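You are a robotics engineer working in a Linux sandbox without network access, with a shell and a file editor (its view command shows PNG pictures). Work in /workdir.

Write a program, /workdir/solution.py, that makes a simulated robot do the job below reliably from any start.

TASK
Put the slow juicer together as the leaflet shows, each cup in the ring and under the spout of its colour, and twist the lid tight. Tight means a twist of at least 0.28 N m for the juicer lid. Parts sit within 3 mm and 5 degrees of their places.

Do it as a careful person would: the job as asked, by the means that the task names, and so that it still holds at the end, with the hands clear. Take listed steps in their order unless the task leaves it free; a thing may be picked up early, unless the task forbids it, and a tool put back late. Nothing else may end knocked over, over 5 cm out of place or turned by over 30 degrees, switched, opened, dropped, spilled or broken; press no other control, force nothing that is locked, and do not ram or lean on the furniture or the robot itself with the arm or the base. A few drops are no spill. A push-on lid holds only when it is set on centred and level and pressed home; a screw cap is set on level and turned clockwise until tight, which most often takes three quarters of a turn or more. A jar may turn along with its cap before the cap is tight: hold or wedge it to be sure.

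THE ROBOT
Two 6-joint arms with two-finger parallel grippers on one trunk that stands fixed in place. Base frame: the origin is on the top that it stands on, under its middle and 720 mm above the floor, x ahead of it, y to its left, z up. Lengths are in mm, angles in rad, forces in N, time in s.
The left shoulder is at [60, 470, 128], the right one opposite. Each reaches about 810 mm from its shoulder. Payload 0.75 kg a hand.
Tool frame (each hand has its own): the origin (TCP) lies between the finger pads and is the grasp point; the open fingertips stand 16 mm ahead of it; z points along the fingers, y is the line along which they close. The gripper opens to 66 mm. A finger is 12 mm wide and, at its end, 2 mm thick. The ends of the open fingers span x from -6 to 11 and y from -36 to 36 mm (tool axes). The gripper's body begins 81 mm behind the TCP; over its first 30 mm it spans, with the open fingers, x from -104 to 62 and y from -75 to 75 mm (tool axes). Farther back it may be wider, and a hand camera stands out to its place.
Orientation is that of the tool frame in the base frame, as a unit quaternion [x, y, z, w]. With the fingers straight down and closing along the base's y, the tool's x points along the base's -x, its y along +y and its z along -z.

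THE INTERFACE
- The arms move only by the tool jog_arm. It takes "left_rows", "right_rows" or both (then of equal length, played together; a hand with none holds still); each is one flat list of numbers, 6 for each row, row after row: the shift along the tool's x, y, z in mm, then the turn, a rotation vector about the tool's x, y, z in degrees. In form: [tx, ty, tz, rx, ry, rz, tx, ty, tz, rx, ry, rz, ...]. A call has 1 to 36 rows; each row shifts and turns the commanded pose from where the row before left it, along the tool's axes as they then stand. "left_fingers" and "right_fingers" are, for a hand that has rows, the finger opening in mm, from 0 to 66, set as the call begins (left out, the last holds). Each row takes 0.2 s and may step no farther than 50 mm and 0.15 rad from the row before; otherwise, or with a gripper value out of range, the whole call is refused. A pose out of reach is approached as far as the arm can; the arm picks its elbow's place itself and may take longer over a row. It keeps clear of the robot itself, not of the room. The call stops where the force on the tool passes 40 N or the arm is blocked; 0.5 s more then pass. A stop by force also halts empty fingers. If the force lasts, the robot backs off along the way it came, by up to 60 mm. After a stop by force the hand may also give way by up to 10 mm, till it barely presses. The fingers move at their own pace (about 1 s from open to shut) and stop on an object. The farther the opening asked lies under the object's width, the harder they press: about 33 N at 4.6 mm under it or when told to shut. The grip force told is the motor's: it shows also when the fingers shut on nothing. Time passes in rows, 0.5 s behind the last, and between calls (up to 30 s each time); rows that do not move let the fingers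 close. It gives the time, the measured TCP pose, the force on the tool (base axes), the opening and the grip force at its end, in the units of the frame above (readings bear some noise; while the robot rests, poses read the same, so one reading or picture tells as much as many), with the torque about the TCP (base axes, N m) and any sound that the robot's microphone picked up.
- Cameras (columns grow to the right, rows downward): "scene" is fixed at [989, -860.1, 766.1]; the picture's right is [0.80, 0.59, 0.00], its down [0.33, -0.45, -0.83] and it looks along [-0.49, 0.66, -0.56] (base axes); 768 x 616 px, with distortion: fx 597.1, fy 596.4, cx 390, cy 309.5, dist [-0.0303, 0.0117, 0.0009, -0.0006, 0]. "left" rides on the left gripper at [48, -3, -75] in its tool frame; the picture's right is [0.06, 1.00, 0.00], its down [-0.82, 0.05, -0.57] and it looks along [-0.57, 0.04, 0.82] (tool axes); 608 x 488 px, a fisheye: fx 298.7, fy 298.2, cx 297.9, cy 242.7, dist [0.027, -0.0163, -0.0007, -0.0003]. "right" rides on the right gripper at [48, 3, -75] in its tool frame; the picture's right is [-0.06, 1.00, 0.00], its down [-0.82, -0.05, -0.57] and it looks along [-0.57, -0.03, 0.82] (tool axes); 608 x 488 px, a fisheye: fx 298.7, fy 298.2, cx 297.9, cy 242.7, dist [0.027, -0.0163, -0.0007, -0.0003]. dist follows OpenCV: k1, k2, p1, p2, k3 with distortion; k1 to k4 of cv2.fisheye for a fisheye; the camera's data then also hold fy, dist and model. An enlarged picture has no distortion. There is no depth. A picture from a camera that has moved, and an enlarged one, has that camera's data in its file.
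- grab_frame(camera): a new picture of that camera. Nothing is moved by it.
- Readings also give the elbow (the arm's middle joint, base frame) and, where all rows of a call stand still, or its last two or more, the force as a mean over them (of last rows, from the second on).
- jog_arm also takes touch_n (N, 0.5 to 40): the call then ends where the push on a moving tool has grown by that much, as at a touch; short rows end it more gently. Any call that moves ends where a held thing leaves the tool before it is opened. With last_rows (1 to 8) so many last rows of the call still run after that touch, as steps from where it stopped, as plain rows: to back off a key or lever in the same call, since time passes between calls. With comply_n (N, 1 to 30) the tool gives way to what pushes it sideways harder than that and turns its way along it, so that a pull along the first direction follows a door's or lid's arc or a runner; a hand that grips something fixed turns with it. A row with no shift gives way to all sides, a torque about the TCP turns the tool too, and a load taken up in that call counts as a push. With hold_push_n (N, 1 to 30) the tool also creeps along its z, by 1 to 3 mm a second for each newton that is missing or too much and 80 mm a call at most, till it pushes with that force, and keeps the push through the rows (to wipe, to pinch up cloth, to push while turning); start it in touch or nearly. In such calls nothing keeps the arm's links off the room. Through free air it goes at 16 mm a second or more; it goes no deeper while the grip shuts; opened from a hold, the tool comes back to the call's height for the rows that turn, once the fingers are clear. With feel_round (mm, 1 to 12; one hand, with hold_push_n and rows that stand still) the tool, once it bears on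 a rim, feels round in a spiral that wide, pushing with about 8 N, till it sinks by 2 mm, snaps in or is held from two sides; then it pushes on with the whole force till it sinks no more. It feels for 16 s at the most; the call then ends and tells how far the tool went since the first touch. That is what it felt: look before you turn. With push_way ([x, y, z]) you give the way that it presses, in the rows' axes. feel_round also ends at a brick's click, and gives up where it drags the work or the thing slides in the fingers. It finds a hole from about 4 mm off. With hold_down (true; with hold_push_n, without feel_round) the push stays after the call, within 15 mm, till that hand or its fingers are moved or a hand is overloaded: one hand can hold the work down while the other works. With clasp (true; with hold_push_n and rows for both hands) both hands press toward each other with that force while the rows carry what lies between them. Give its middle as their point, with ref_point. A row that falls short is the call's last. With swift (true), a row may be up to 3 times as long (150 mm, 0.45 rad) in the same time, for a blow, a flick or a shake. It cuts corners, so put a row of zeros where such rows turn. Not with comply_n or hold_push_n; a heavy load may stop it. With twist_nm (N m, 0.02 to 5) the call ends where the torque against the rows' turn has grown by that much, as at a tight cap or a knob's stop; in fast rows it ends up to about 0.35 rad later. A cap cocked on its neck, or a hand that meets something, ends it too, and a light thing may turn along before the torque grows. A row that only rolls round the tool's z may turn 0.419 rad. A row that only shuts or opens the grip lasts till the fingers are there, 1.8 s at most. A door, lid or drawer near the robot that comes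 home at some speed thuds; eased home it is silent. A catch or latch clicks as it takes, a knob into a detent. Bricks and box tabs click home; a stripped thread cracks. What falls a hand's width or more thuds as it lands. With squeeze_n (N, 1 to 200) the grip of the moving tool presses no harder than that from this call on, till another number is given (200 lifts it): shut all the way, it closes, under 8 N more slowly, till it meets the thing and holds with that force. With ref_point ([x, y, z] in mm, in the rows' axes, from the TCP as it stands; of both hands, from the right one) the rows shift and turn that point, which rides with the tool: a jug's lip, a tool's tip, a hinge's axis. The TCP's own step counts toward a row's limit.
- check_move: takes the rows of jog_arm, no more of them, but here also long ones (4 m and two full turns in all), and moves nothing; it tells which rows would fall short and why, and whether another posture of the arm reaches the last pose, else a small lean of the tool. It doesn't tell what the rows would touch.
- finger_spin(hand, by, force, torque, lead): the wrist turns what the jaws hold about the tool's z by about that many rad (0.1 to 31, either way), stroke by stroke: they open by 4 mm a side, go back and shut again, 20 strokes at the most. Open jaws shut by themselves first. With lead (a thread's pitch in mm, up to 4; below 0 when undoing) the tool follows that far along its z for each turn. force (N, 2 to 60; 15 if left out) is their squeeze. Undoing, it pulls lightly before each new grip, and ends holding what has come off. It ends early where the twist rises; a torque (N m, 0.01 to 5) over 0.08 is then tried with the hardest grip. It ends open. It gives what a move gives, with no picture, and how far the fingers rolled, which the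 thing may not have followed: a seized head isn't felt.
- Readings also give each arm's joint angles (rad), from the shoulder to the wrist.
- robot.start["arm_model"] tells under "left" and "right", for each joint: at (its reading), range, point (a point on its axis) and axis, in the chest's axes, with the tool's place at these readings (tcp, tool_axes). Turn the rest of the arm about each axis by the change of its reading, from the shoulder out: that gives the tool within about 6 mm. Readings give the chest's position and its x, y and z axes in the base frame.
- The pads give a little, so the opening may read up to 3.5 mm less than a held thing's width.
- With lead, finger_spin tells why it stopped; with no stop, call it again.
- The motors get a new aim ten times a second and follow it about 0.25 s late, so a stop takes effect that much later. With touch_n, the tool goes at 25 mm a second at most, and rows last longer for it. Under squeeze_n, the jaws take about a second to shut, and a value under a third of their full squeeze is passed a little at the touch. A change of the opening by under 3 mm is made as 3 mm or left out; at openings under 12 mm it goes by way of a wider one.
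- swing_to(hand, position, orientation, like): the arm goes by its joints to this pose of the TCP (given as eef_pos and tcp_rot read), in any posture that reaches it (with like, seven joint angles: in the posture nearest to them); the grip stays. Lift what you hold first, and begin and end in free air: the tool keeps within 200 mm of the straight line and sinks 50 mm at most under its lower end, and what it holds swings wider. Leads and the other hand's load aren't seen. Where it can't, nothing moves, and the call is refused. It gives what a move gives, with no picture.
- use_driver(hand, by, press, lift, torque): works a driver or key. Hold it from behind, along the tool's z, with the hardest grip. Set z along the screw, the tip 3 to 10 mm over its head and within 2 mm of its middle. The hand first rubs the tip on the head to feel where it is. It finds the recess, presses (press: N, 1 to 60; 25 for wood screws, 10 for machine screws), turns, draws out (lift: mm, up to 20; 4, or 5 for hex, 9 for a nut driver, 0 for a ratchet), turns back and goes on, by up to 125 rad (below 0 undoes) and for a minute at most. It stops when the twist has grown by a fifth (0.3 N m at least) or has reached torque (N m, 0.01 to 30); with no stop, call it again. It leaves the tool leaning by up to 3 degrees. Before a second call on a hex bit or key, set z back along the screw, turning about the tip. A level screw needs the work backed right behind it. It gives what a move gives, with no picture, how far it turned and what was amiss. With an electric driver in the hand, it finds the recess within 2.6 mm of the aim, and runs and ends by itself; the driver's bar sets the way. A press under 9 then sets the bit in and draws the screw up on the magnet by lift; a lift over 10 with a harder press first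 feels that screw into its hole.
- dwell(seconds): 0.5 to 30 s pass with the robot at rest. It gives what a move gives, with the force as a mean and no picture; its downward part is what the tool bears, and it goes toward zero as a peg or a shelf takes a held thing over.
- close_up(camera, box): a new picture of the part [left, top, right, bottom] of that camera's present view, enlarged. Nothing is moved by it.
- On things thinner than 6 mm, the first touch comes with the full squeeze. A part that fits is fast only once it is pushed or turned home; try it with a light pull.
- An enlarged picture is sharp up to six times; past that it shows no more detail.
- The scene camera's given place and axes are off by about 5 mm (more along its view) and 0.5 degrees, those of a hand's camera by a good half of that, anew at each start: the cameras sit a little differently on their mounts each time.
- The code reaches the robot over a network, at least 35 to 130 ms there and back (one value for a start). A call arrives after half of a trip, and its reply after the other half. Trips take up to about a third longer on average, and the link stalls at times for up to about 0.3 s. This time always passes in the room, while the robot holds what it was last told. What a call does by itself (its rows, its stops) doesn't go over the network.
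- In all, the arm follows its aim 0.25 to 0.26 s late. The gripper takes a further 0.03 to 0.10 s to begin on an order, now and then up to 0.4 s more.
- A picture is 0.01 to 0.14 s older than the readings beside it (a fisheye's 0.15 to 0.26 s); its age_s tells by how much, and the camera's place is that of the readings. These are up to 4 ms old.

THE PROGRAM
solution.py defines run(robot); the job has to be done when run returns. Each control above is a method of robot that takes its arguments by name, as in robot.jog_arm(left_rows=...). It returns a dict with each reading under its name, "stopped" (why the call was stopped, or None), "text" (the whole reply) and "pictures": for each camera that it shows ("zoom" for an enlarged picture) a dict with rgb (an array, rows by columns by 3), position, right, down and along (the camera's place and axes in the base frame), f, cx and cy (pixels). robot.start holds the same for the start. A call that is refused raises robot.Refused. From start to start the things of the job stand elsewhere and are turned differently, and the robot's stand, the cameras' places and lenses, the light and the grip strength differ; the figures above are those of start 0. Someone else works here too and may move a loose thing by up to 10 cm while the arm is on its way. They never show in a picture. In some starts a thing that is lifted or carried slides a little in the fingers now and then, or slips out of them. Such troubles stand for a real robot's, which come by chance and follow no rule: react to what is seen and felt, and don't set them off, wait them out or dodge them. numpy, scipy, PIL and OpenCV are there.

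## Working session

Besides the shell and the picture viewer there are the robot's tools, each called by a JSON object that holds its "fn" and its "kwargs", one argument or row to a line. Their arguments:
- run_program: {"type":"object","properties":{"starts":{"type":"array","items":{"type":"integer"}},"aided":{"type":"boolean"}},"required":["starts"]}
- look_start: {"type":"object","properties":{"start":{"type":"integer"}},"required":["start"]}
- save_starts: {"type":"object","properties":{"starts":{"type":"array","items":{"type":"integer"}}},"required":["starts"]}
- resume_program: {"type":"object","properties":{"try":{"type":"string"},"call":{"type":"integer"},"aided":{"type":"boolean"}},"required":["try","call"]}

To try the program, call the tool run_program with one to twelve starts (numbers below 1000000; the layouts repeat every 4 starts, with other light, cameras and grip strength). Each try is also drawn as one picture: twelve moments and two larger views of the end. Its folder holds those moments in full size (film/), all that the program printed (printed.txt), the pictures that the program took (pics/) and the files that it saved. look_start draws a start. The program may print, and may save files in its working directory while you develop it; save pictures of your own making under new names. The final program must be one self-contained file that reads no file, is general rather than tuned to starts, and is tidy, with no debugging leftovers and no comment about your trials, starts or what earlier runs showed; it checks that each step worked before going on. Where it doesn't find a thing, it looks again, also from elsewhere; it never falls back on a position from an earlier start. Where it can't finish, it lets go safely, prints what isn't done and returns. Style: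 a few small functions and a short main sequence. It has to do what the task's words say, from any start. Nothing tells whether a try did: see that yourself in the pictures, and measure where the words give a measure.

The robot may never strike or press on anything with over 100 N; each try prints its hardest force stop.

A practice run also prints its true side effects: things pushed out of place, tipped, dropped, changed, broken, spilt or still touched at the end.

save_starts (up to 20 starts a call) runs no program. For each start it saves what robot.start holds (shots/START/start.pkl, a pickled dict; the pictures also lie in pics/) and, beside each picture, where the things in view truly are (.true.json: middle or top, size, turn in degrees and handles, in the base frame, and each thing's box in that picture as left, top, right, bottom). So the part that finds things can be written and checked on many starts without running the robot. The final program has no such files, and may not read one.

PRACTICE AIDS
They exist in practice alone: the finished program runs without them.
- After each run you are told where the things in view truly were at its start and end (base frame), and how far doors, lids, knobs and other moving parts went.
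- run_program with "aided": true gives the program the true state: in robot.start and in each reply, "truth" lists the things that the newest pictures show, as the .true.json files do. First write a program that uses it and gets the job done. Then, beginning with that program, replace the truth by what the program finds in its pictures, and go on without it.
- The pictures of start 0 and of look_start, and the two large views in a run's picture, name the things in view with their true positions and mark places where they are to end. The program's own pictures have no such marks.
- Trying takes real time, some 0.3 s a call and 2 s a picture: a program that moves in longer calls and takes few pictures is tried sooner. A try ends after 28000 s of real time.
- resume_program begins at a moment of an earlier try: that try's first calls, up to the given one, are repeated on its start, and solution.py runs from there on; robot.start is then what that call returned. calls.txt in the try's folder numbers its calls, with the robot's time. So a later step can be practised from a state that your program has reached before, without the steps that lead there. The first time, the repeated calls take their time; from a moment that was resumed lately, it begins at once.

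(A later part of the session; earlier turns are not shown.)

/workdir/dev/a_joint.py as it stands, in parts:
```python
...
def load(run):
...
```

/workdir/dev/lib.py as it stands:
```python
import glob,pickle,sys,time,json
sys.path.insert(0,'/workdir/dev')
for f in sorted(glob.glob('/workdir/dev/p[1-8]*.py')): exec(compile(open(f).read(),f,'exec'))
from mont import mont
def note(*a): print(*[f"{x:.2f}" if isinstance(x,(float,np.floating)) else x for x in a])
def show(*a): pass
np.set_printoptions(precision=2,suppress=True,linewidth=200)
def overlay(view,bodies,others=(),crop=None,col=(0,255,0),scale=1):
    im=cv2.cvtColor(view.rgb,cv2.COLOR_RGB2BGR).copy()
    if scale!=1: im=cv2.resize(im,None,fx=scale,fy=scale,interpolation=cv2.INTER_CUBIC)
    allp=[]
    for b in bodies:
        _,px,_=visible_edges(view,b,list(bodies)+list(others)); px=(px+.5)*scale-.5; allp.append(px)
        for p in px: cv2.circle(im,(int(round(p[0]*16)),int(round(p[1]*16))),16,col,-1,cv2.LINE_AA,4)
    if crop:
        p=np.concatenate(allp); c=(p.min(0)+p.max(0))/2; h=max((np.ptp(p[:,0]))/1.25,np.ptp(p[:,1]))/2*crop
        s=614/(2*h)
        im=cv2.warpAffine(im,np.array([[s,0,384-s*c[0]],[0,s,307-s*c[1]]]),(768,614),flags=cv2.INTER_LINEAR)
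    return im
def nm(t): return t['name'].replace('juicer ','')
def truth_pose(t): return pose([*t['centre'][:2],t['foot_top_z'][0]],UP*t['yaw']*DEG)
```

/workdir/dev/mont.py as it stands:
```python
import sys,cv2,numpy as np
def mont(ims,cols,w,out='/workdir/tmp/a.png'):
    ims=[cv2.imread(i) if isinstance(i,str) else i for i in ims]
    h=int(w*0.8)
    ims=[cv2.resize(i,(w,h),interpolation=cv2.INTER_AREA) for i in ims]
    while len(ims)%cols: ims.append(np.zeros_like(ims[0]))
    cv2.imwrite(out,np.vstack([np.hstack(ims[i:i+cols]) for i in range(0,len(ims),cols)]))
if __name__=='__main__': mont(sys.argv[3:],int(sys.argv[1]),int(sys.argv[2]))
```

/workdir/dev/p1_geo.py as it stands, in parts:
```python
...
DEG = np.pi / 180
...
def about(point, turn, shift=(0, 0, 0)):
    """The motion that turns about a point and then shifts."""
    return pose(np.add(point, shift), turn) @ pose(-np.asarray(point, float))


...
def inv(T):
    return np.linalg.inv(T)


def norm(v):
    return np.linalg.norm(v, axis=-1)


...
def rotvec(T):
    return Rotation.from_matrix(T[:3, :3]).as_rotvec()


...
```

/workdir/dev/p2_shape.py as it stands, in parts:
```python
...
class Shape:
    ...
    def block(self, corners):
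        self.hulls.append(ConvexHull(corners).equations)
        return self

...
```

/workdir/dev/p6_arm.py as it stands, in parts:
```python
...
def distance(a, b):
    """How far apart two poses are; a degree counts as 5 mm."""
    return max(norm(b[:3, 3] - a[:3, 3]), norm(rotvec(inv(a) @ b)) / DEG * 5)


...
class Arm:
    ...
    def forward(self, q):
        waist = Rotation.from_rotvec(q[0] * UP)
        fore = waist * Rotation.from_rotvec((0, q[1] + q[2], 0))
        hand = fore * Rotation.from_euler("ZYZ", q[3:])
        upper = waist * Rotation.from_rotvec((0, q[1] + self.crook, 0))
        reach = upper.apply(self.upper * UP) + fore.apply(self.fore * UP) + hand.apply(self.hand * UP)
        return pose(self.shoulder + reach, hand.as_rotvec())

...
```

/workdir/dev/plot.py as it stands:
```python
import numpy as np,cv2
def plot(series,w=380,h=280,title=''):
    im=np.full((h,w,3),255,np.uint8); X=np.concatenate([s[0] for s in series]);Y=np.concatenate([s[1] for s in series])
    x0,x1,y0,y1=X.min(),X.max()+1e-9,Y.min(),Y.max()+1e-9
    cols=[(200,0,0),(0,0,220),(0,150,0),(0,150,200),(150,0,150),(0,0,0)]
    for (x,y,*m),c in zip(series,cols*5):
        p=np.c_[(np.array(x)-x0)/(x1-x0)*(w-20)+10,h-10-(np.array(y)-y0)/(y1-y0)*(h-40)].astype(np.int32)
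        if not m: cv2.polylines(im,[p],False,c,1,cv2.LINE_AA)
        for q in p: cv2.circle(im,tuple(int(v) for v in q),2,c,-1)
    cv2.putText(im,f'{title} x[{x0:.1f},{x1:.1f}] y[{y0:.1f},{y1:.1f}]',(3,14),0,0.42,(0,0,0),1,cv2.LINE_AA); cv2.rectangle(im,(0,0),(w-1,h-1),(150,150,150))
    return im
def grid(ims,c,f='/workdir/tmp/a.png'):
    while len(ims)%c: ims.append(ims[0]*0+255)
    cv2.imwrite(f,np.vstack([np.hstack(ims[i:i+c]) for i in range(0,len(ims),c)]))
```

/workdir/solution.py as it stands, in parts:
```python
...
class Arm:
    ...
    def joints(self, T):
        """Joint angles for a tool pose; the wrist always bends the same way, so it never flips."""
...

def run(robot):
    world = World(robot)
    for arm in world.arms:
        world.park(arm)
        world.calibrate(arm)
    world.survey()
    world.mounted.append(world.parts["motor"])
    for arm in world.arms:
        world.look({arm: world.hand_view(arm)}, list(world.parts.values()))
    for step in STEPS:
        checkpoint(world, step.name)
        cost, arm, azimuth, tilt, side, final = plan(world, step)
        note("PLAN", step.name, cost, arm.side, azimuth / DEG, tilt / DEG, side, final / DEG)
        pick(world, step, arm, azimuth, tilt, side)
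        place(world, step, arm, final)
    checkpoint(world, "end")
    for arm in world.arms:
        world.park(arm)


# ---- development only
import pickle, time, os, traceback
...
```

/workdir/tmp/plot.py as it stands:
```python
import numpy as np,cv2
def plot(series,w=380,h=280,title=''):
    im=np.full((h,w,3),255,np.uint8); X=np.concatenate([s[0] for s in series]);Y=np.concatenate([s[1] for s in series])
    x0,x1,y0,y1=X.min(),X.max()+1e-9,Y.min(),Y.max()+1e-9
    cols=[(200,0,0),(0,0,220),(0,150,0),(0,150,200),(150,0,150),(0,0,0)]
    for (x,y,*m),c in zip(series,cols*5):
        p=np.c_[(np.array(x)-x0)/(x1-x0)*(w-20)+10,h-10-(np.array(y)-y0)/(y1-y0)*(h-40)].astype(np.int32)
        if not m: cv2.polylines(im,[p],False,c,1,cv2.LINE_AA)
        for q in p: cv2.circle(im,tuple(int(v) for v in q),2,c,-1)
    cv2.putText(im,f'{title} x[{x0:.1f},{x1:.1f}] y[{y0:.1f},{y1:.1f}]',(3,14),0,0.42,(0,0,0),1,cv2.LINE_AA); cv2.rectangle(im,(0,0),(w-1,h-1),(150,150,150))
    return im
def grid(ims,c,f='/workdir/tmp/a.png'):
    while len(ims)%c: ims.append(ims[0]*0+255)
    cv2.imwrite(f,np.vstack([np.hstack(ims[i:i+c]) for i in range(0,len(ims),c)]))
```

```bash
cd /workdir; ls runs/011_start4/pics | grep -E "^(24|25)" ; python3 dev/mont.py 3 640 runs/011_start4/pics/{242_right,245_right,251_right,243_zoom}.png runs/011_start2/pics/{240_right,238_zoom}.png; python3 - <<'E'
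import cv2,numpy as np
a=[cv2.imread(f'/workdir/runs/011_start4/look0{n}.jpg')[:,:640] for n in (243,245,251)]
b=cv2.imread('/workdir/tmp/a.png'); cv2.imwrite('/workdir/tmp/a.png',np.vstack([b,np.hstack(a)]))
E
```

```text
240_zoom.json
240_zoom.png
241_zoom.json
241_zoom.png
244_left.json
244_left.png
245_zoom.json
245_zoom.png
246_zoom.json
246_zoom.png
249_left.json
249_left.png
250_zoom.json
250_zoom.png
251_zoom.json
251_zoom.png
256_left.json
256_left.png
257_zoom.json
257_zoom.png
258_zoom.json
258_zoom.png[ WARN:0@0.007] global loadsave.cpp:275 findDecoder imread_('runs/011_start4/pics/242_right.png'): can't open/read file: check file path/integrity
[ WARN:0@0.007] global loadsave.cpp:275 findDecoder imread_('runs/011_start4/pics/245_right.png'): can't open/read file: check file path/integrity
[ WARN:0@0.007] global loadsave.cpp:275 findDecoder imread_('runs/011_start4/pics/251_right.png'): can't open/read file: check file path/integrity
[ WARN:0@0.007] global loadsave.cpp:275 findDecoder imread_('runs/011_start4/pics/243_zoom.png'): can't open/read file: check file path/integrity
[ WARN:0@0.007] global loadsave.cpp:275 findDecoder imread_('runs/011_start2/pics/240_right.png'): can't open/read file: check file path/integrity
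[ WARN:0@0.007] global loadsave.cpp:275 findDecoder imread_('runs/011_start2/pics/238_zoom.png'): can't open/read file: check file path/integrity
Traceback (most recent call last):
  File "/workdir/dev/mont.py", line 8, in <module>
    if __name__=='__main__': mont(sys.argv[3:],int(sys.argv[1]),int(sys.argv[2]))
                             ~~~~^^^^^^^^^^^^^^^^^^^^^^^^^^^^^^^^^^^^^^^^^^^^^^^^
  File "/workdir/dev/mont.py", line 5, in mont
    ims=[cv2.resize(i,(w,h),interpolation=cv2.INTER_AREA) for i in ims]
         ~~~~~~~~~~^^^^^^^^^^^^^^^^^^^^^^^^^^^^^^^^^^^^^^
cv2.error: OpenCV(4.12.0) /io/opencv/modules/imgproc/src/resize.cpp:4208: error: (-215:Assertion failed) !ssize.empty() in function 'resize'

Traceback (most recent call last):
  File "<stdin>", line 3, in <module>
ValueError: all the input array dimensions except for the concatenation axis must match exactly, but along dimension 1, the array at index 0 has size 1800 and the array at index 1 has size 1920
```

View /workdir/tmp/a.png

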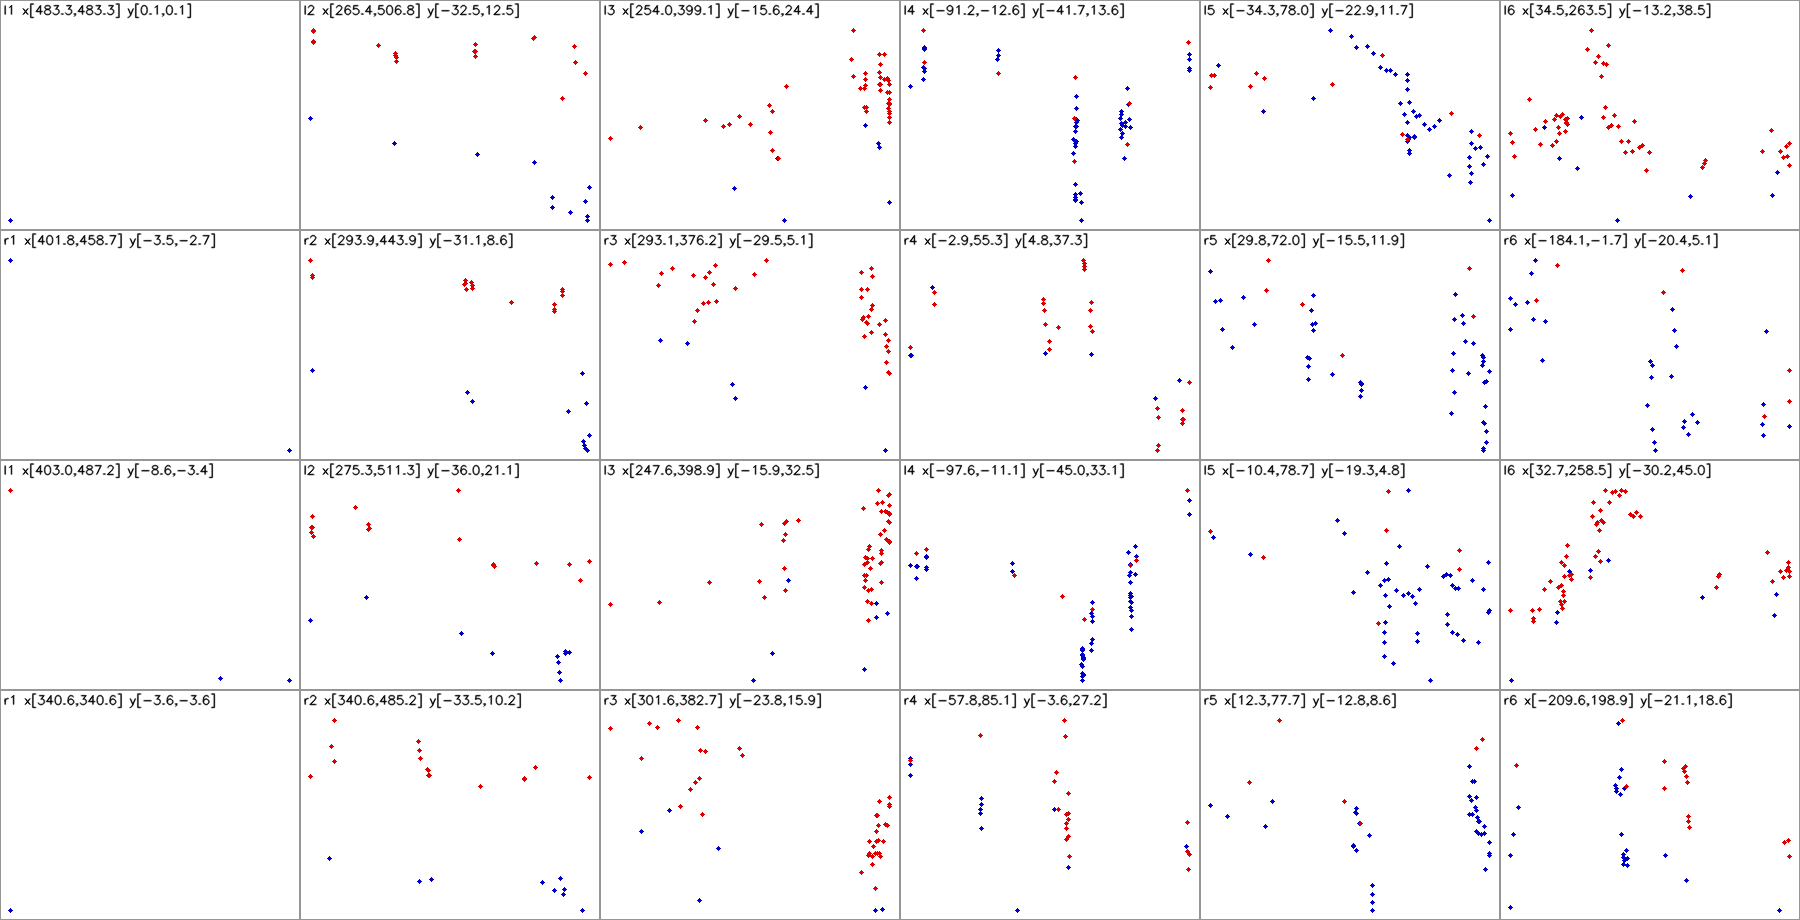

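```bash
cd /workdir; cat >> dev/lib.py <<'E'

def pics(run):
    """call number -> picture dict with rgb"""
    rec=pickle.load(open(f'/workdir/runs/{run}/rec.pkl','rb'))
    files=sorted(f for f in glob.glob(f'/workdir/runs/{run}/pics/*.png') if '/000_' not in f)
    calls=[n for n,(k,a,o) in enumerate(rec) if n and o.get('pictures')]
    return rec,dict(zip(calls,files))
def pic(rec,files,n):
    p=dict(list(rec[n][2]['pictures'].values())[0]); p['rgb']=cv2.imread(files[n])[...,::-1].copy(); return p
E
python3 - <<'E'
exec(open('/workdir/dev/lib.py').read())
r4,f4=pics('011_start4'); r2,f2=pics('011_start2')
print(len(f4),f4[242],f4[243])
L=[f'/workdir/runs/011_start4/look0{n}.jpg' for n in (243,245,251)]
mont([f4[242],f4[245],f4[251],f4[243],f2[240],f2[238]]+[cv2.imread(l)[:,:640] for l in L],3,620)
E
```

```text
183 /workdir/runs/011_start4/pics/276_right.png /workdir/runs/011_start4/pics/277_zoom.png
```

View /workdir/tmp/a.png

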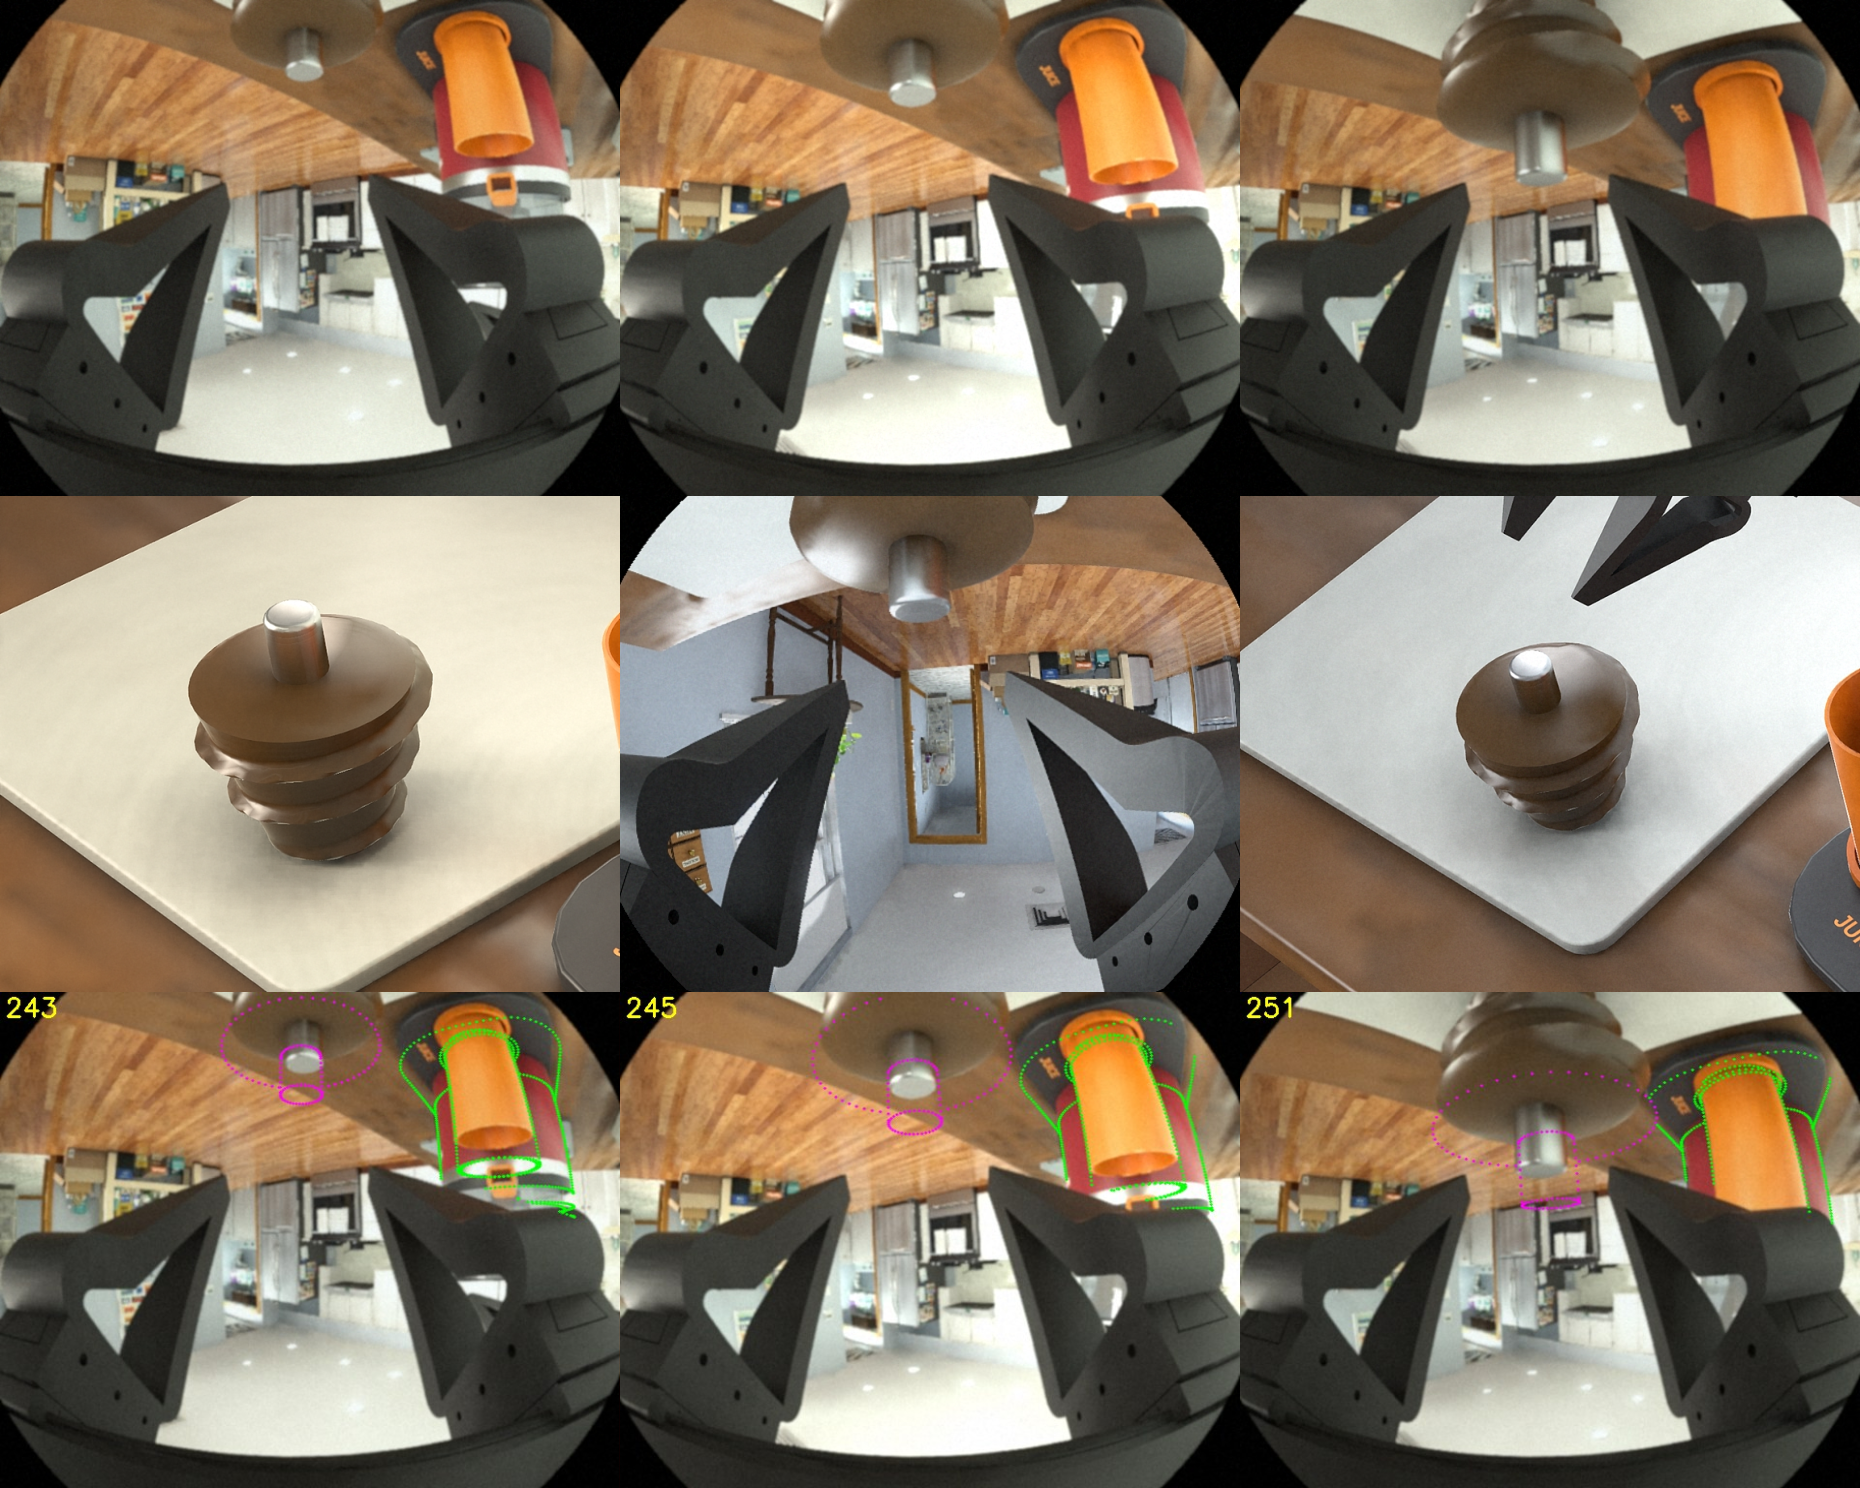

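```bash
cd /workdir; mkdir -p old; cp solution.py old/sol011.py; cat > dev/replay011.py <<'E'
import sys,pickle,glob,cv2,numpy as np
run=sys.argv[1]
src=open('/workdir/old/sol011.py').read().split('# ---- development only')[0]
exec(src.replace('def run(robot)','def main(robot)'))
rec=pickle.load(open(f'/workdir/runs/{run}/rec.pkl','rb'))
files=sorted(f for f in glob.glob(f'/workdir/runs/{run}/pics/*.png') if '/000_' not in f)
calls=[n for n,(k,a,o) in enumerate(rec) if n and o.get('pictures')]
for n,f in zip(calls,files): list(rec[n][2]['pictures'].values())[0]['rgb']=cv2.imread(f)[...,::-1].copy()
for c,p in rec[0][2]['pictures'].items(): p['rgb']=cv2.imread(f'/workdir/runs/{run}/pics/000_{c}.png')[...,::-1].copy()
class Rep:
    n=0; start=rec[0][2]
    def __getattr__(s,k):
        def f(**a):
            s.n+=1; assert rec[s.n][0]==k,(s.n,k); return rec[s.n][2]
        return f
r=Rep(); data=[]
def note(*a): pass
def checkpoint(*a): pass
def show(world,views,bodies,others,match,rides,freedoms):
    for a,m in zip(views,match):
        if a: data.append(dict(n=r.n,side=a.side,read=a.read,tool=a.tool,q=a.joints(a.read),aim=a.aim,held=a.held and a.held.name,match=m,zoom=views[a].model is None,nv=len(views)))
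try: main(r)
except Exception as e: print(repr(e))
print(r.n,len(rec)); pickle.dump(data,open(f'/workdir/tmp/err_{run}.pkl','wb'))
E
(python3 dev/replay011.py 011_start4 & python3 dev/replay011.py 011_start2; wait; python3 dev/replay011.py 011_start5)
```

```text
Trouble('the pusher is not where it was')
359 360
417 418
413 414
```

```bash
cd /workdir; cat > dev/a_err.py <<'E'
exec(open('/workdir/dev/a_joint.py').read().split("if __name__")[0])
np.set_printoptions(precision=1,suppress=True,linewidth=200,formatter={'float':lambda x:f'{x:5.1f}'})
for run,side in [('011_start4','left'),('011_start2','right')]:
    arms,_=load(run); arm=arms[side]; last=None
    for d in pickle.load(open(f'/workdir/tmp/err_{run}.pkl','rb')):
        if d['side']!=side or np.nanmean(d['match'])<0.6: continue
        if last is not None and distance(last,d['read'])<25: continue
        last=d['read']; e=inv(d['read'])@d['tool']
        print(d['n'],'q',d['q'],'dq',(arm.joints(d['tool'])-d['q'])*1e3,'tool',e[:3,3],rotvec(e)/DEG,'lag',(arm.joints(d['aim'])-d['q'])[3:]*1e3,d['held'] or '')
    print()
E
python3 dev/a_err.py 2>/dev/null
```

```text
14 q [  0.0  -0.4   1.6  -0.0   1.7   0.0] dq [-16.0  -2.1  -4.0  24.9  -3.7 -16.9] tool [ -1.0   0.8  -1.8] [ -1.2  -0.6  -0.3] lag [ 14.2   4.9  -7.0] 
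64 q [ -0.2   0.1   1.8  -0.2   0.8   0.4] dq [-13.6 -11.2  15.9  18.1 -22.0 -13.7] tool [  0.0  -3.5  -0.7] [ -0.7  -0.7   0.6] lag [  3.8  -5.4   9.2] 
66 q [ -0.2   0.2   1.7  -0.2   0.7   0.3] dq [-14.1 -14.0  16.8  24.8 -18.7 -24.0] tool [  0.1  -3.7  -2.2] [ -0.8  -0.6   0.4] lag [  3.7  -0.7   4.7] 
72 q [ -0.2   0.3   1.8  -0.2   0.6   0.4] dq [-14.1 -13.8  18.9  21.5 -21.6 -22.2] tool [  0.3  -4.4  -1.9] [ -0.6  -0.6   0.4] lag [  4.9  -7.8   8.2] 
79 q [ -0.6   0.5   1.2  -0.4   1.0   0.8] dq [-12.5  -4.7  12.0   4.7 -18.9  -1.5] tool [ -2.5  -4.6   2.3] [ -0.3  -0.3   0.6] lag [-12.4 -10.8  15.6] pulp cup
85 q [ -0.7   0.5   1.3  -0.4   0.9   0.8] dq [-16.1  -3.6   8.2  17.8 -15.4 -15.2] tool [ -2.3  -5.0   2.4] [ -0.6   0.2   0.5] lag [-15.5   2.5  14.8] pulp cup
125 q [ -0.7  -0.0   1.7  -0.6   0.7   0.8] dq [-18.5  -6.7   9.1  28.5 -18.0 -17.3] tool [  0.2  -4.3   1.3] [ -0.7   0.2   0.8] lag [-18.6  -3.4  16.8] 
173 q [ -0.1   0.4   1.7  -1.4   0.8   1.8] dq [-14.2 -11.3  15.9  20.4 -17.4 -13.0] tool [  2.4  -6.8   1.9] [  0.0   1.2   0.3] lag [  6.0  -0.9  -2.3] 
176 q [ -0.2   0.5   1.6  -1.4   0.7   1.9] dq [-17.5 -13.1  22.3   7.1 -21.4   0.6] tool [  1.9  -8.6   2.5] [ -0.0   1.0   0.4] lag [ -1.7  -1.0   8.6] 
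192 q [ -0.7   0.6   0.7  -0.4   0.8   0.5] dq [-17.7 -16.8  37.2  13.5 -43.4  -7.2] tool [ -1.5  -7.1   2.0] [ -0.5  -0.9   0.2] lag [-15.6 -21.3   3.1] strainer
198 q [ -0.7   0.6   0.8  -0.4   0.8   0.5] dq [-17.3 -11.8  23.8  18.3 -28.1 -14.4] tool [ -1.1  -7.3   1.6] [ -0.4  -0.4   0.2] lag [-23.8 -22.9  19.4] strainer
210 q [ -0.7   0.5   1.1  -0.6   0.6   0.8] dq [-17.0  -4.8  11.0  15.2 -19.4 -11.9] tool [ -0.7  -7.8   2.1] [ -0.2  -0.2   0.4] lag [-17.8 -13.2  14.9] strainer
258 q [ -0.7  -0.0   1.6  -0.5   0.8   0.7] dq [-14.2   1.7   2.9  14.2 -16.5  -7.0] tool [ -1.0  -2.8   3.1] [ -0.4  -0.1   0.6] lag [ -9.3   6.6   8.5] 
312 q [  0.1   0.1   2.4  -1.7   1.1   2.4] dq [-15.8  -7.4  -1.2  29.5 -16.6 -23.1] tool [  1.9  -5.9   2.8] [  1.2   1.5   0.2] lag [  7.0   3.2   1.9] 
356 q [ -0.8   0.5   1.0  -0.8   0.6   0.9] dq [-13.7  -2.1  15.2  -4.6  -5.6  13.6] tool [  3.7  -8.4   4.0] [  0.7   0.3   0.5] lag [-12.3  -3.6   0.8] 
360 q [ -0.2   0.2   2.2  -1.8   1.2   2.4] dq [-14.3  -8.9  -1.1  35.8 -18.7 -32.7] tool [  2.7  -6.9   3.5] [  1.4   1.8  -0.4] lag [ -1.1  -3.3   2.3] 
373 q [ -0.3   0.4   2.1  -1.9   1.2   2.5] dq [-12.4 -13.0   0.1  42.6 -21.6 -43.4] tool [  2.0  -8.1   2.6] [  1.7   2.0  -0.7] lag [  4.2   5.1  -0.3] pusher
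380 q [ -0.8   0.4   0.9  -0.9   0.6   1.0] dq [-12.5  24.9 -60.6  67.2  52.1 -53.1] tool [ -1.0  -8.6   4.9] [  1.6   1.7   1.1] lag [-24.4  -8.4  12.7] pusher
387 q [ -0.8   0.4   1.1  -1.1   0.5   1.1] dq [-11.5  17.0 -46.3  82.1  40.6 -58.7] tool [ -0.3  -8.6   4.5] [  1.5   1.7   1.5] lag [-22.4  -1.7  17.5] pusher

15 q [  0.0  -0.4   1.6   0.0   1.7   0.0] dq [-30.4   4.1   1.3  33.2   1.6 -147.7] tool [ -0.2  -1.2   1.4] [ -1.6   0.3  -7.1] lag [ -1.2  -4.3  -7.4] 
19 q [  0.1   0.1   1.8  -0.1   0.7   0.2] dq [-13.8   9.4 -16.7  17.7  21.8 -125.1] tool [ -1.1  -4.1   0.7] [ -0.2   0.9  -5.7] lag [  6.3 -13.2   2.4] 
22 q [  0.1   0.2   1.7  -0.0   0.7   0.1] dq [-26.3   4.1  -6.9  51.2  11.3 -161.6] tool [ -0.5  -6.7   0.4] [ -1.1   0.5  -5.7] lag [ -0.5  -2.9   3.6] 
28 q [  0.1   0.3   1.8  -0.1   0.5   0.2] dq [-31.7   2.4  -2.7  67.7   5.5 -186.1] tool [ -0.1  -8.9   0.8] [ -1.1   0.4  -5.8] lag [ -3.6 -12.0   9.9] 
35 q [  0.6   0.3   1.6   0.3   0.8  -0.5] dq [-25.2  -5.8   8.7  56.0   8.2 -157.3] tool [  2.6  -4.0  -2.9] [ -1.5  -0.6  -5.5] lag [ 12.7  -4.5  -5.4] juice cup
42 q [  0.6   0.4   1.5   0.2   0.8  -0.4] dq [-24.4  -3.4   5.0  58.5  10.9 -162.4] tool [  2.1  -4.2  -2.6] [ -1.7  -0.6  -5.6] lag [ 20.4  -7.0 -13.6] juice cup
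103 q [ -0.2   0.1   2.0   1.2   1.2  -2.0] dq [-22.2  13.4 -16.3  17.2  22.3 -118.8] tool [ -1.2  -7.0  -5.8] [  0.5  -1.4  -5.9] lag [  4.9  -0.7   2.4] 
105 q [ -0.1   0.2   2.0   1.2   1.1  -2.0] dq [-24.3   7.1 -11.4  13.9  22.4 -118.6] tool [ -1.3  -6.3  -6.9] [  0.5  -1.3  -5.9] lag [  5.3  -1.7   2.8] 
110 q [ -0.1   0.3   2.1   1.3   1.1  -2.1] dq [-22.2   5.0  -8.2  17.5  18.0 -124.1] tool [ -1.8  -6.5  -6.4] [  0.8  -1.4  -6.2] lag [  3.0 -12.7 -20.6] 
189 q [  1.0  -0.1   1.8  -0.6   0.8   0.9] dq [-23.9 -23.5  24.3  43.0 -13.1 -134.5] tool [  3.3  -8.0  -1.9] [ -0.7   0.8  -5.1] lag [ 19.1  -3.9  -6.0] 
238 q [  0.7   0.2   1.9  -1.3   0.7   1.8] dq [-31.3 -16.7  26.8   5.4 -32.6 -108.6] tool [  0.4 -12.3   3.9] [ -0.0   0.9  -5.4] lag [ 20.9  -4.3 -14.9] 
240 q [  0.6   0.3   1.8  -1.3   0.6   1.8] dq [-30.4 -14.8  24.6   4.9 -32.3 -108.0] tool [ -0.1 -12.1   3.6] [ -0.1   0.9  -5.3] lag [ 18.8  -2.2 -11.1] 
246 q [  0.6   0.4   1.9  -1.4   0.6   2.0] dq [-29.6 -13.8  24.0  -6.5 -29.7 -100.4] tool [ -0.4 -12.1   3.4] [ -0.0   0.8  -5.4] lag [ 21.0  -2.0 -10.0] 
318 q [  1.0  -0.1   1.6  -0.6   0.9   0.8] dq [-25.9 -16.7  10.4  49.3   0.3 -135.3] tool [  2.3  -7.6  -1.3] [ -0.6   1.3  -5.0] lag [ 19.5   7.1  -8.3] 
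```

```bash
cd /workdir; cat > dev/a_err2.py <<'E'
exec(open('/workdir/dev/a_joint.py').read().split("if __name__")[0])
np.set_printoptions(precision=2,suppress=True,linewidth=200)
sets=[]
for run in('011_start4','011_start2','011_start5'):
  arms,_=load(run)
  for side,arm in arms.items():
    D=[d for d in pickle.load(open(f'/workdir/tmp/err_{run}.pkl','rb')) if d['side']==side and np.nanmean(np.r_[d['match'],0.6])>0.6]
    if D: sets.append((arm,D))
def tw(E): return np.r_[E[:3,3],rotvec(E)/DEG]
def feats(arm,T):
    q=arm.joints(T); B=inv(T)
    J=np.column_stack([tw(B@arm.forward(q+1e-4*e))/1e-4 for e in np.eye(6)])
    base=np.column_stack([tw(B@about([470,0,100],e[3:]*1e-2*DEG,e[:3]*1e-2)@T)/1e-2 for e in np.eye(6)])
    down=-T[2,:3]
    grav=(J[:3].T@down+ (J[3:].T*DEG)@np.cross([0,0,-100],down))/300
    return q,J,base,grav
def kern(A,Bs,h):
    rows=[]
    for q,J,b,g in A:
        row=[]
        for q2,J2,b2,g2 in Bs:
            kj=h['off']**2+h['grav']**2*g*g2+h['per']**2*np.exp(-0.5*((q-q2)/h['l'])**2)
            near=np.exp(-0.5*(((q-q2)/h['l2'])**2).sum())
            row.append((J*kj*1e-6)@J2.T+(b*np.r_[[h['bt']**2]*3,[h['br']**2]*3])@b2.T+np.diag(np.r_[[h['tt']**2]*3,[h['tr']**2]*3])+near*np.diag(np.r_[[h['nt']**2]*3,[h['nr']**2]*3]))
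        rows.append(row)
    return np.block(rows)
F=[[feats(arm,d['read']) for d in D] for arm,D in sets]
def evalu(h):
    res=[]
    for (arm,D),f in zip(sets,F):
        y=np.concatenate([tw(inv(d['read'])@d['tool']) for d in D])
        if h: K=kern(f,f,h)+np.diag(np.tile([.3]*3+[.15]*3,len(D))**2)
        for i in range(1,len(D)):
            if h: p=K[6*i:6*i+6,:6*i]@np.linalg.solve(K[:6*i,:6*i],y[:6*i])
            else: p=y[6*i-6:6*i]
            e=y[6*i:6*i+6]-p; res.append((distance(D[i-1]['read'],D[i]['read']),norm(e[:3]),norm(e[3:])))
    res=np.array(res); return np.array([np.sqrt((res[(res[:,0]>a)&(res[:,0]<=b),1:]**2).mean(0)) for a,b in((0,20),(20,120),(120,1e4))]).ravel(),res[:,1:].max(0)
print('const',*evalu(None))
h=dict(off=25,grav=8,per=4,l=0.6,l2=0.7,bt=4,br=0.5,tt=2,tr=1,nt=1,nr=0.3)
print('gp',*evalu(h))
for k,v in [('grav',0),('per',0),('per',10),('off',0),('bt',0),('nt',0.2),('nt',2.5),('l2',0.3),('tt',6),('tr',3)]:
    print(k,v,*evalu(h|{k:v}))
print('lin',*evalu(h|dict(per=0,nt=0,nr=0)))
E
python3 dev/a_err2.py 2>/dev/null
```

```text
const [0.82 0.25 1.48 0.41 6.63 2.45] [14.72  6.53]
gp [1.16 0.28 1.33 0.43 4.67 1.03] [14.23  2.08]
grav 0 [1.16 0.28 1.33 0.43 4.61 1.03] [14.01  2.08]
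per 0 [1.16 0.27 1.33 0.43 4.57 1.03] [14.23  2.1 ]
per 10 [1.17 0.28 1.37 0.43 4.89 1.06] [14.15  2.06]
off 0 [1.18 0.29 1.42 0.46 5.47 1.51] [12.62  3.73]
bt 0 [1.17 0.28 1.37 0.43 4.89 1.08] [14.    2.07]
nt 0.2 [1.12 0.28 1.38 0.43 5.03 1.11] [13.91  2.13]
nt 2.5 [1.23 0.28 1.31 0.43 4.71 0.99] [14.61  2.15]
l2 0.3 [1.2  0.26 1.22 0.43 4.38 1.02] [13.85  2.18]
tt 6 [1.16 0.28 1.34 0.43 5.   1.03] [14.17  2.09]
tr 3 [1.16 0.28 1.35 0.44 4.42 1.16] [14.17  2.37]
lin [1.24 0.5  1.56 0.67 4.8  1.14] [13.93  2.47]
```

```bash
cd /workdir; df -h /workdir | tail -1; grep -n "look auger" runs/011_start*/log.txt | cut -c1-75 | grep -E "\|l:"; python3 - <<'E'
exec(open('/workdir/dev/lib.py').read())
L=[]
for run,ns in (('011_start4',(255,263,)),('011_start2',(258,)),('011_start5',(259,))):
    r,f=pics(run)
    ns=[int(l.split('|')[0][1:]) for l in open(f'/workdir/runs/{run}/log.txt') if 'look auger' in l and '|l:' in l]
    L+=[f[ns[0]],f[ns[0]-1]]
    for n in ns[:1]+ns[-2:]:
        print(run,n,[(nm(t),t['yaw'],t['foot_top_z'][0],t['tilt']) for t in r[n][2].get('truth',[]) if nm(t) in('auger','motor')])
mont(L[::2]+L[1::2],3,640)
E
```

```text
/dev/vda        252G  2.4G   79G   3% /
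011_start4 262 [('motor', 89.0, 0.0, 0), ('auger', 106.0, 233.0, 2)]
011_start4 300 [('motor', 89.0, 0.0, 0), ('auger', 108.0, 166.0, 2)]
011_start4 305 [('motor', 89.0, 0.0, 0), ('auger', 108.0, 166.0, 2)]
011_start2 257 [('motor', 81.0, 0.0, 0), ('auger', 139.0, 247.0, 1)]
011_start2 293 [('motor', 81.0, 0.0, 0), ('auger', 138.0, 172.0, 2)]
011_start2 298 [('motor', 81.0, 0.0, 0), ('auger', 140.0, 152.0, 15)]
011_start5 258 [('motor', 86.0, 0.0, 0), ('auger', 112.0, 243.0, 2)]
011_start5 296 [('motor', 86.0, 0.0, 0), ('auger', 112.0, 168.0, 0)]
011_start5 301 [('motor', 86.0, 0.0, 0), ('auger', 112.0, 168.0, 0)]
```

View /workdir/tmp/a.png

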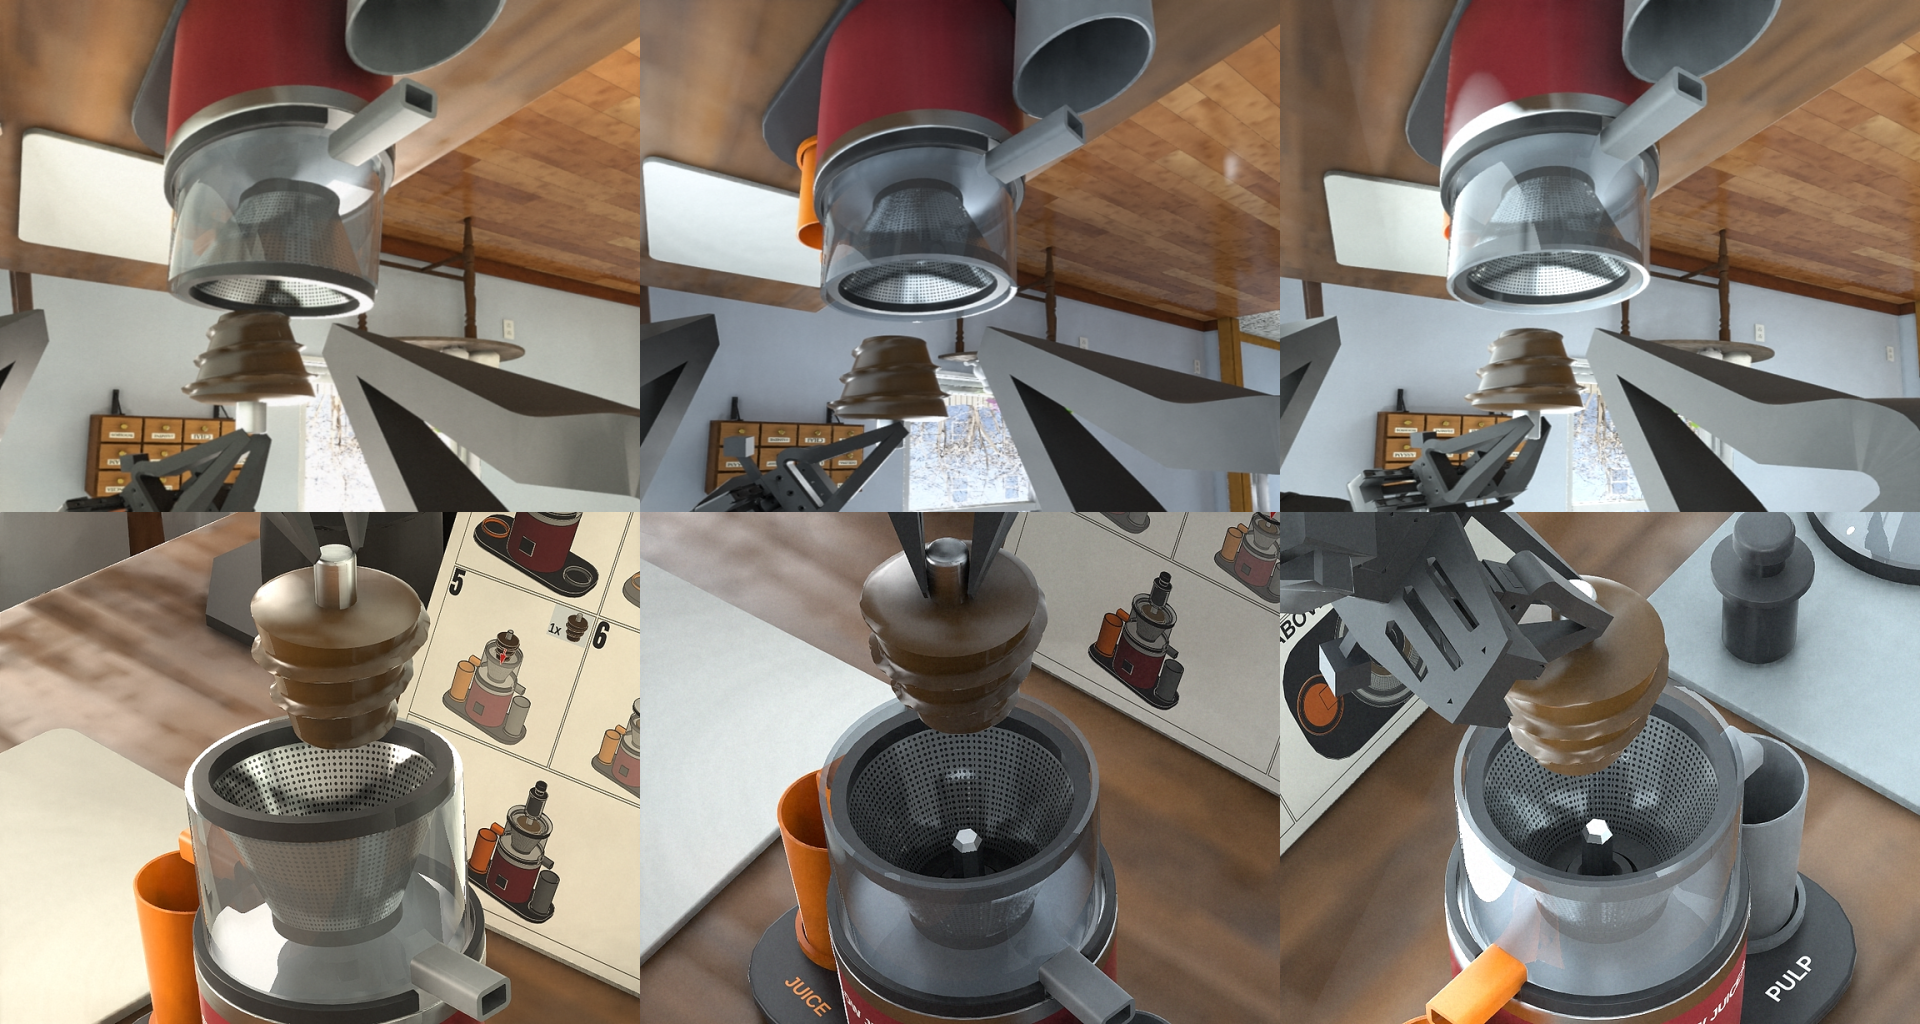

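```bash
cd /workdir; awk '/PLAN auger/,/PLAN lid/' runs/011_start2/log.txt | tail -27 | sed -E 's/first \[[^]]*\]//; s/ +/ /g' | cut -c1-260;  python3 dev/mont.py 1 1800 runs/011_start2/look0293.jpg; python3 - <<'E'
import cv2,numpy as np
cv2.imwrite('/workdir/tmp/a.png',np.vstack([cv2.imread(f'/workdir/runs/011_start2/look0{n}.jpg') for n in (257,293,298)]))
E
```

```text
[268|344] look auger r:69,46,61|s:55,86,89,85,88|l:56,83,81,91,69,87 [-0.1 -0.5 -0.2 0.3 0.2 -0. ] [-0.3 0.1 0.1 -0. -0. 0. ] [-0. -0.1 0. 0.2 -0.1 0. ] [-0.3 -0.3 -0.6 0. 0. 0. ] est [1.1 0.8] 221.90 0.50 TRUE [-6. -7.] 219.00 3
[268|344] MISS auger 85 [ 1.3 -0.9 -1.1] [ 0.2 -0.5 -0. ] 0.54
[269|347] lower 15 13.20 [ -0.4 -1.1 -13.2] [6.2 7.5 0.6] [-0.1 0.1 0.1]
[270|348] lower 15 15.10 [ -0.4 -1.3 -28.3] [5.1 6.1 0.7] [-0.1 0.1 0. ]
[271|350] lower 9.60 10.30 [ -0.5 -1.8 -38.6] [ 5.9 8.1 -0.4] [-0.1 0.1 0. ]
[272|351] lower 2.39 2.60 [ -1.1 -2.8 -41.2] [5.9 7.3 0.8] [-0.1 0.1 0. ]
[275|351] look auger r:74,36,55|s:56,82,90,82,82|l:39,79,83,86,65,81 [-0.3 -0.8 0.8 -0.4 -0.1 -0.1] [-0.1 0.1 -0. -0. -0. -0. ] [-0. 0.1 -0. -0.2 -0.2 -0. ] [-0.4 -0.4 -0.7 0. 0. 0. ] est [-0. -3.4] 181.40 0.40 TRUE [ -7. -10.] 177.00 3
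[275|351] MISS auger 43 [-3.4 -0.9 0.4] [-0.4 -0.1 -0. ] 0.43
[276|354] arrive right [ 0.8 1.3 -1.4] [ 0. -0. -0.1]
[277|357] arrive right [ 0.2 -0.6 -0. ] [-0. 0.1 -0.5]
[278|360] arrive right [ 0.3 -0.5 0.5] [0. 0.2 0.3]
[279|362] arrive right [-0.4 0.2 0. ] [ 0. 0. -0.1]
[282|362] look auger r:74,44,43|s:66,80,89,81,82|l:36,80,85,80,64,85 [-0.2 -0.1 0.3 -0. 0. 0. ] [-0.3 0.3 0.5 -0. -0.1 -0. ] [-0.2 -0.1 0. -0.3 0.4 0. ] [-0.4 -0.4 -0.7 0. 0. 0. ] est [-1.1 -0.1] 181.30 0.60 TRUE [-7. -6.] 177.00 3
[282|362] MISS auger 43 [-0.6 1.3 0.3] [ 0.3 0.5 -0. ] 0.56
[283|365] arrive right [ 0.1 -0.1 -0. ] [ 0.2 0. -0. ]
[286|365] look auger r:69,42,50|s:61,83,87,84,85|l:26,81,85,88,64,84 [ 0.1 -0. 0. -0.1 0.1 -0. ] [-0.1 0.1 0.2 -0. -0. -0. ] [ 0. -0. 0. -0.2 0.2 -0.1] [-0.4 -0.4 -0.7 0. 0. 0. ] est [-0. -0.3] 180.90 0.30 TRUE [-6. -6.] 177.00 2
[286|365] MISS auger 43 [-0.4 0.2 -0.1] [ 0.3 0.2 -0. ] 0.33
[287|367] lower 4 3.30 [ 0.1 -0.4 -3.3] [6. 7.7 0.6] [-0.1 0.1 -0. ]
[288|368] lower 4 2.50 [-0.2 -0.6 -5.8] [5.6 6.4 0.3] [-0.1 0.1 0. ]
[289|369] lower 4 0.10 [-0.2 -0.6 -5.9] [6.6 7.3 1.2] [-0.1 0. 0. ]
[290|370] lower 4 0.10 [-0.1 -0.7 -6. ] [4.6 5.5 2.9] [-0.1 0.1 -0. ]
[293|370] look auger r:73,42,52|s:52,83,89,99,80,84|l:22,78,83,82,64,84 [-0.1 -0.1 0.1 0. -0. -0. ] [-0.2 0.1 0.2 -0. -0. -0. ] [-0.1 0.1 0.1 0.5 -0.6 0. ] [-0.5 -0.5 -0.8 0. 0. 0. ] est [ 0.6 -0.2] 175.20 1.60 TRUE [-6. -6.] 172.00 2
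[293|370] SEAT auger [ 0.9 -1.3 37.2] [-0.4 -1.6 -0. ] 1.61
[298|374] look auger r:52,52,40|s:63,81,89,95,84,56|l:43,76,87,66,66,38 [-0.8 0.3 0.5 0.4 0.6 0.1] [-0.3 0. 0.2 -0. 0. 0.1] [ 0.2 0.1 -0.6 -0.2 2.9 -0.1] [-0.5 -0.6 -1.2 0. 0. 0. ] est [-3.9 0.5] 137.50 2.90 TRUE [-8. -7.] 152.00 15
[298|374] DONE auger [-0.6 6. -0.5] [ 2.5 1.5 -0. ] 2.91
[298|374] CHECKPOINT lid 298
[298|374] PLAN lid 0.50 left -66.45 70.00 1 -68.01
```

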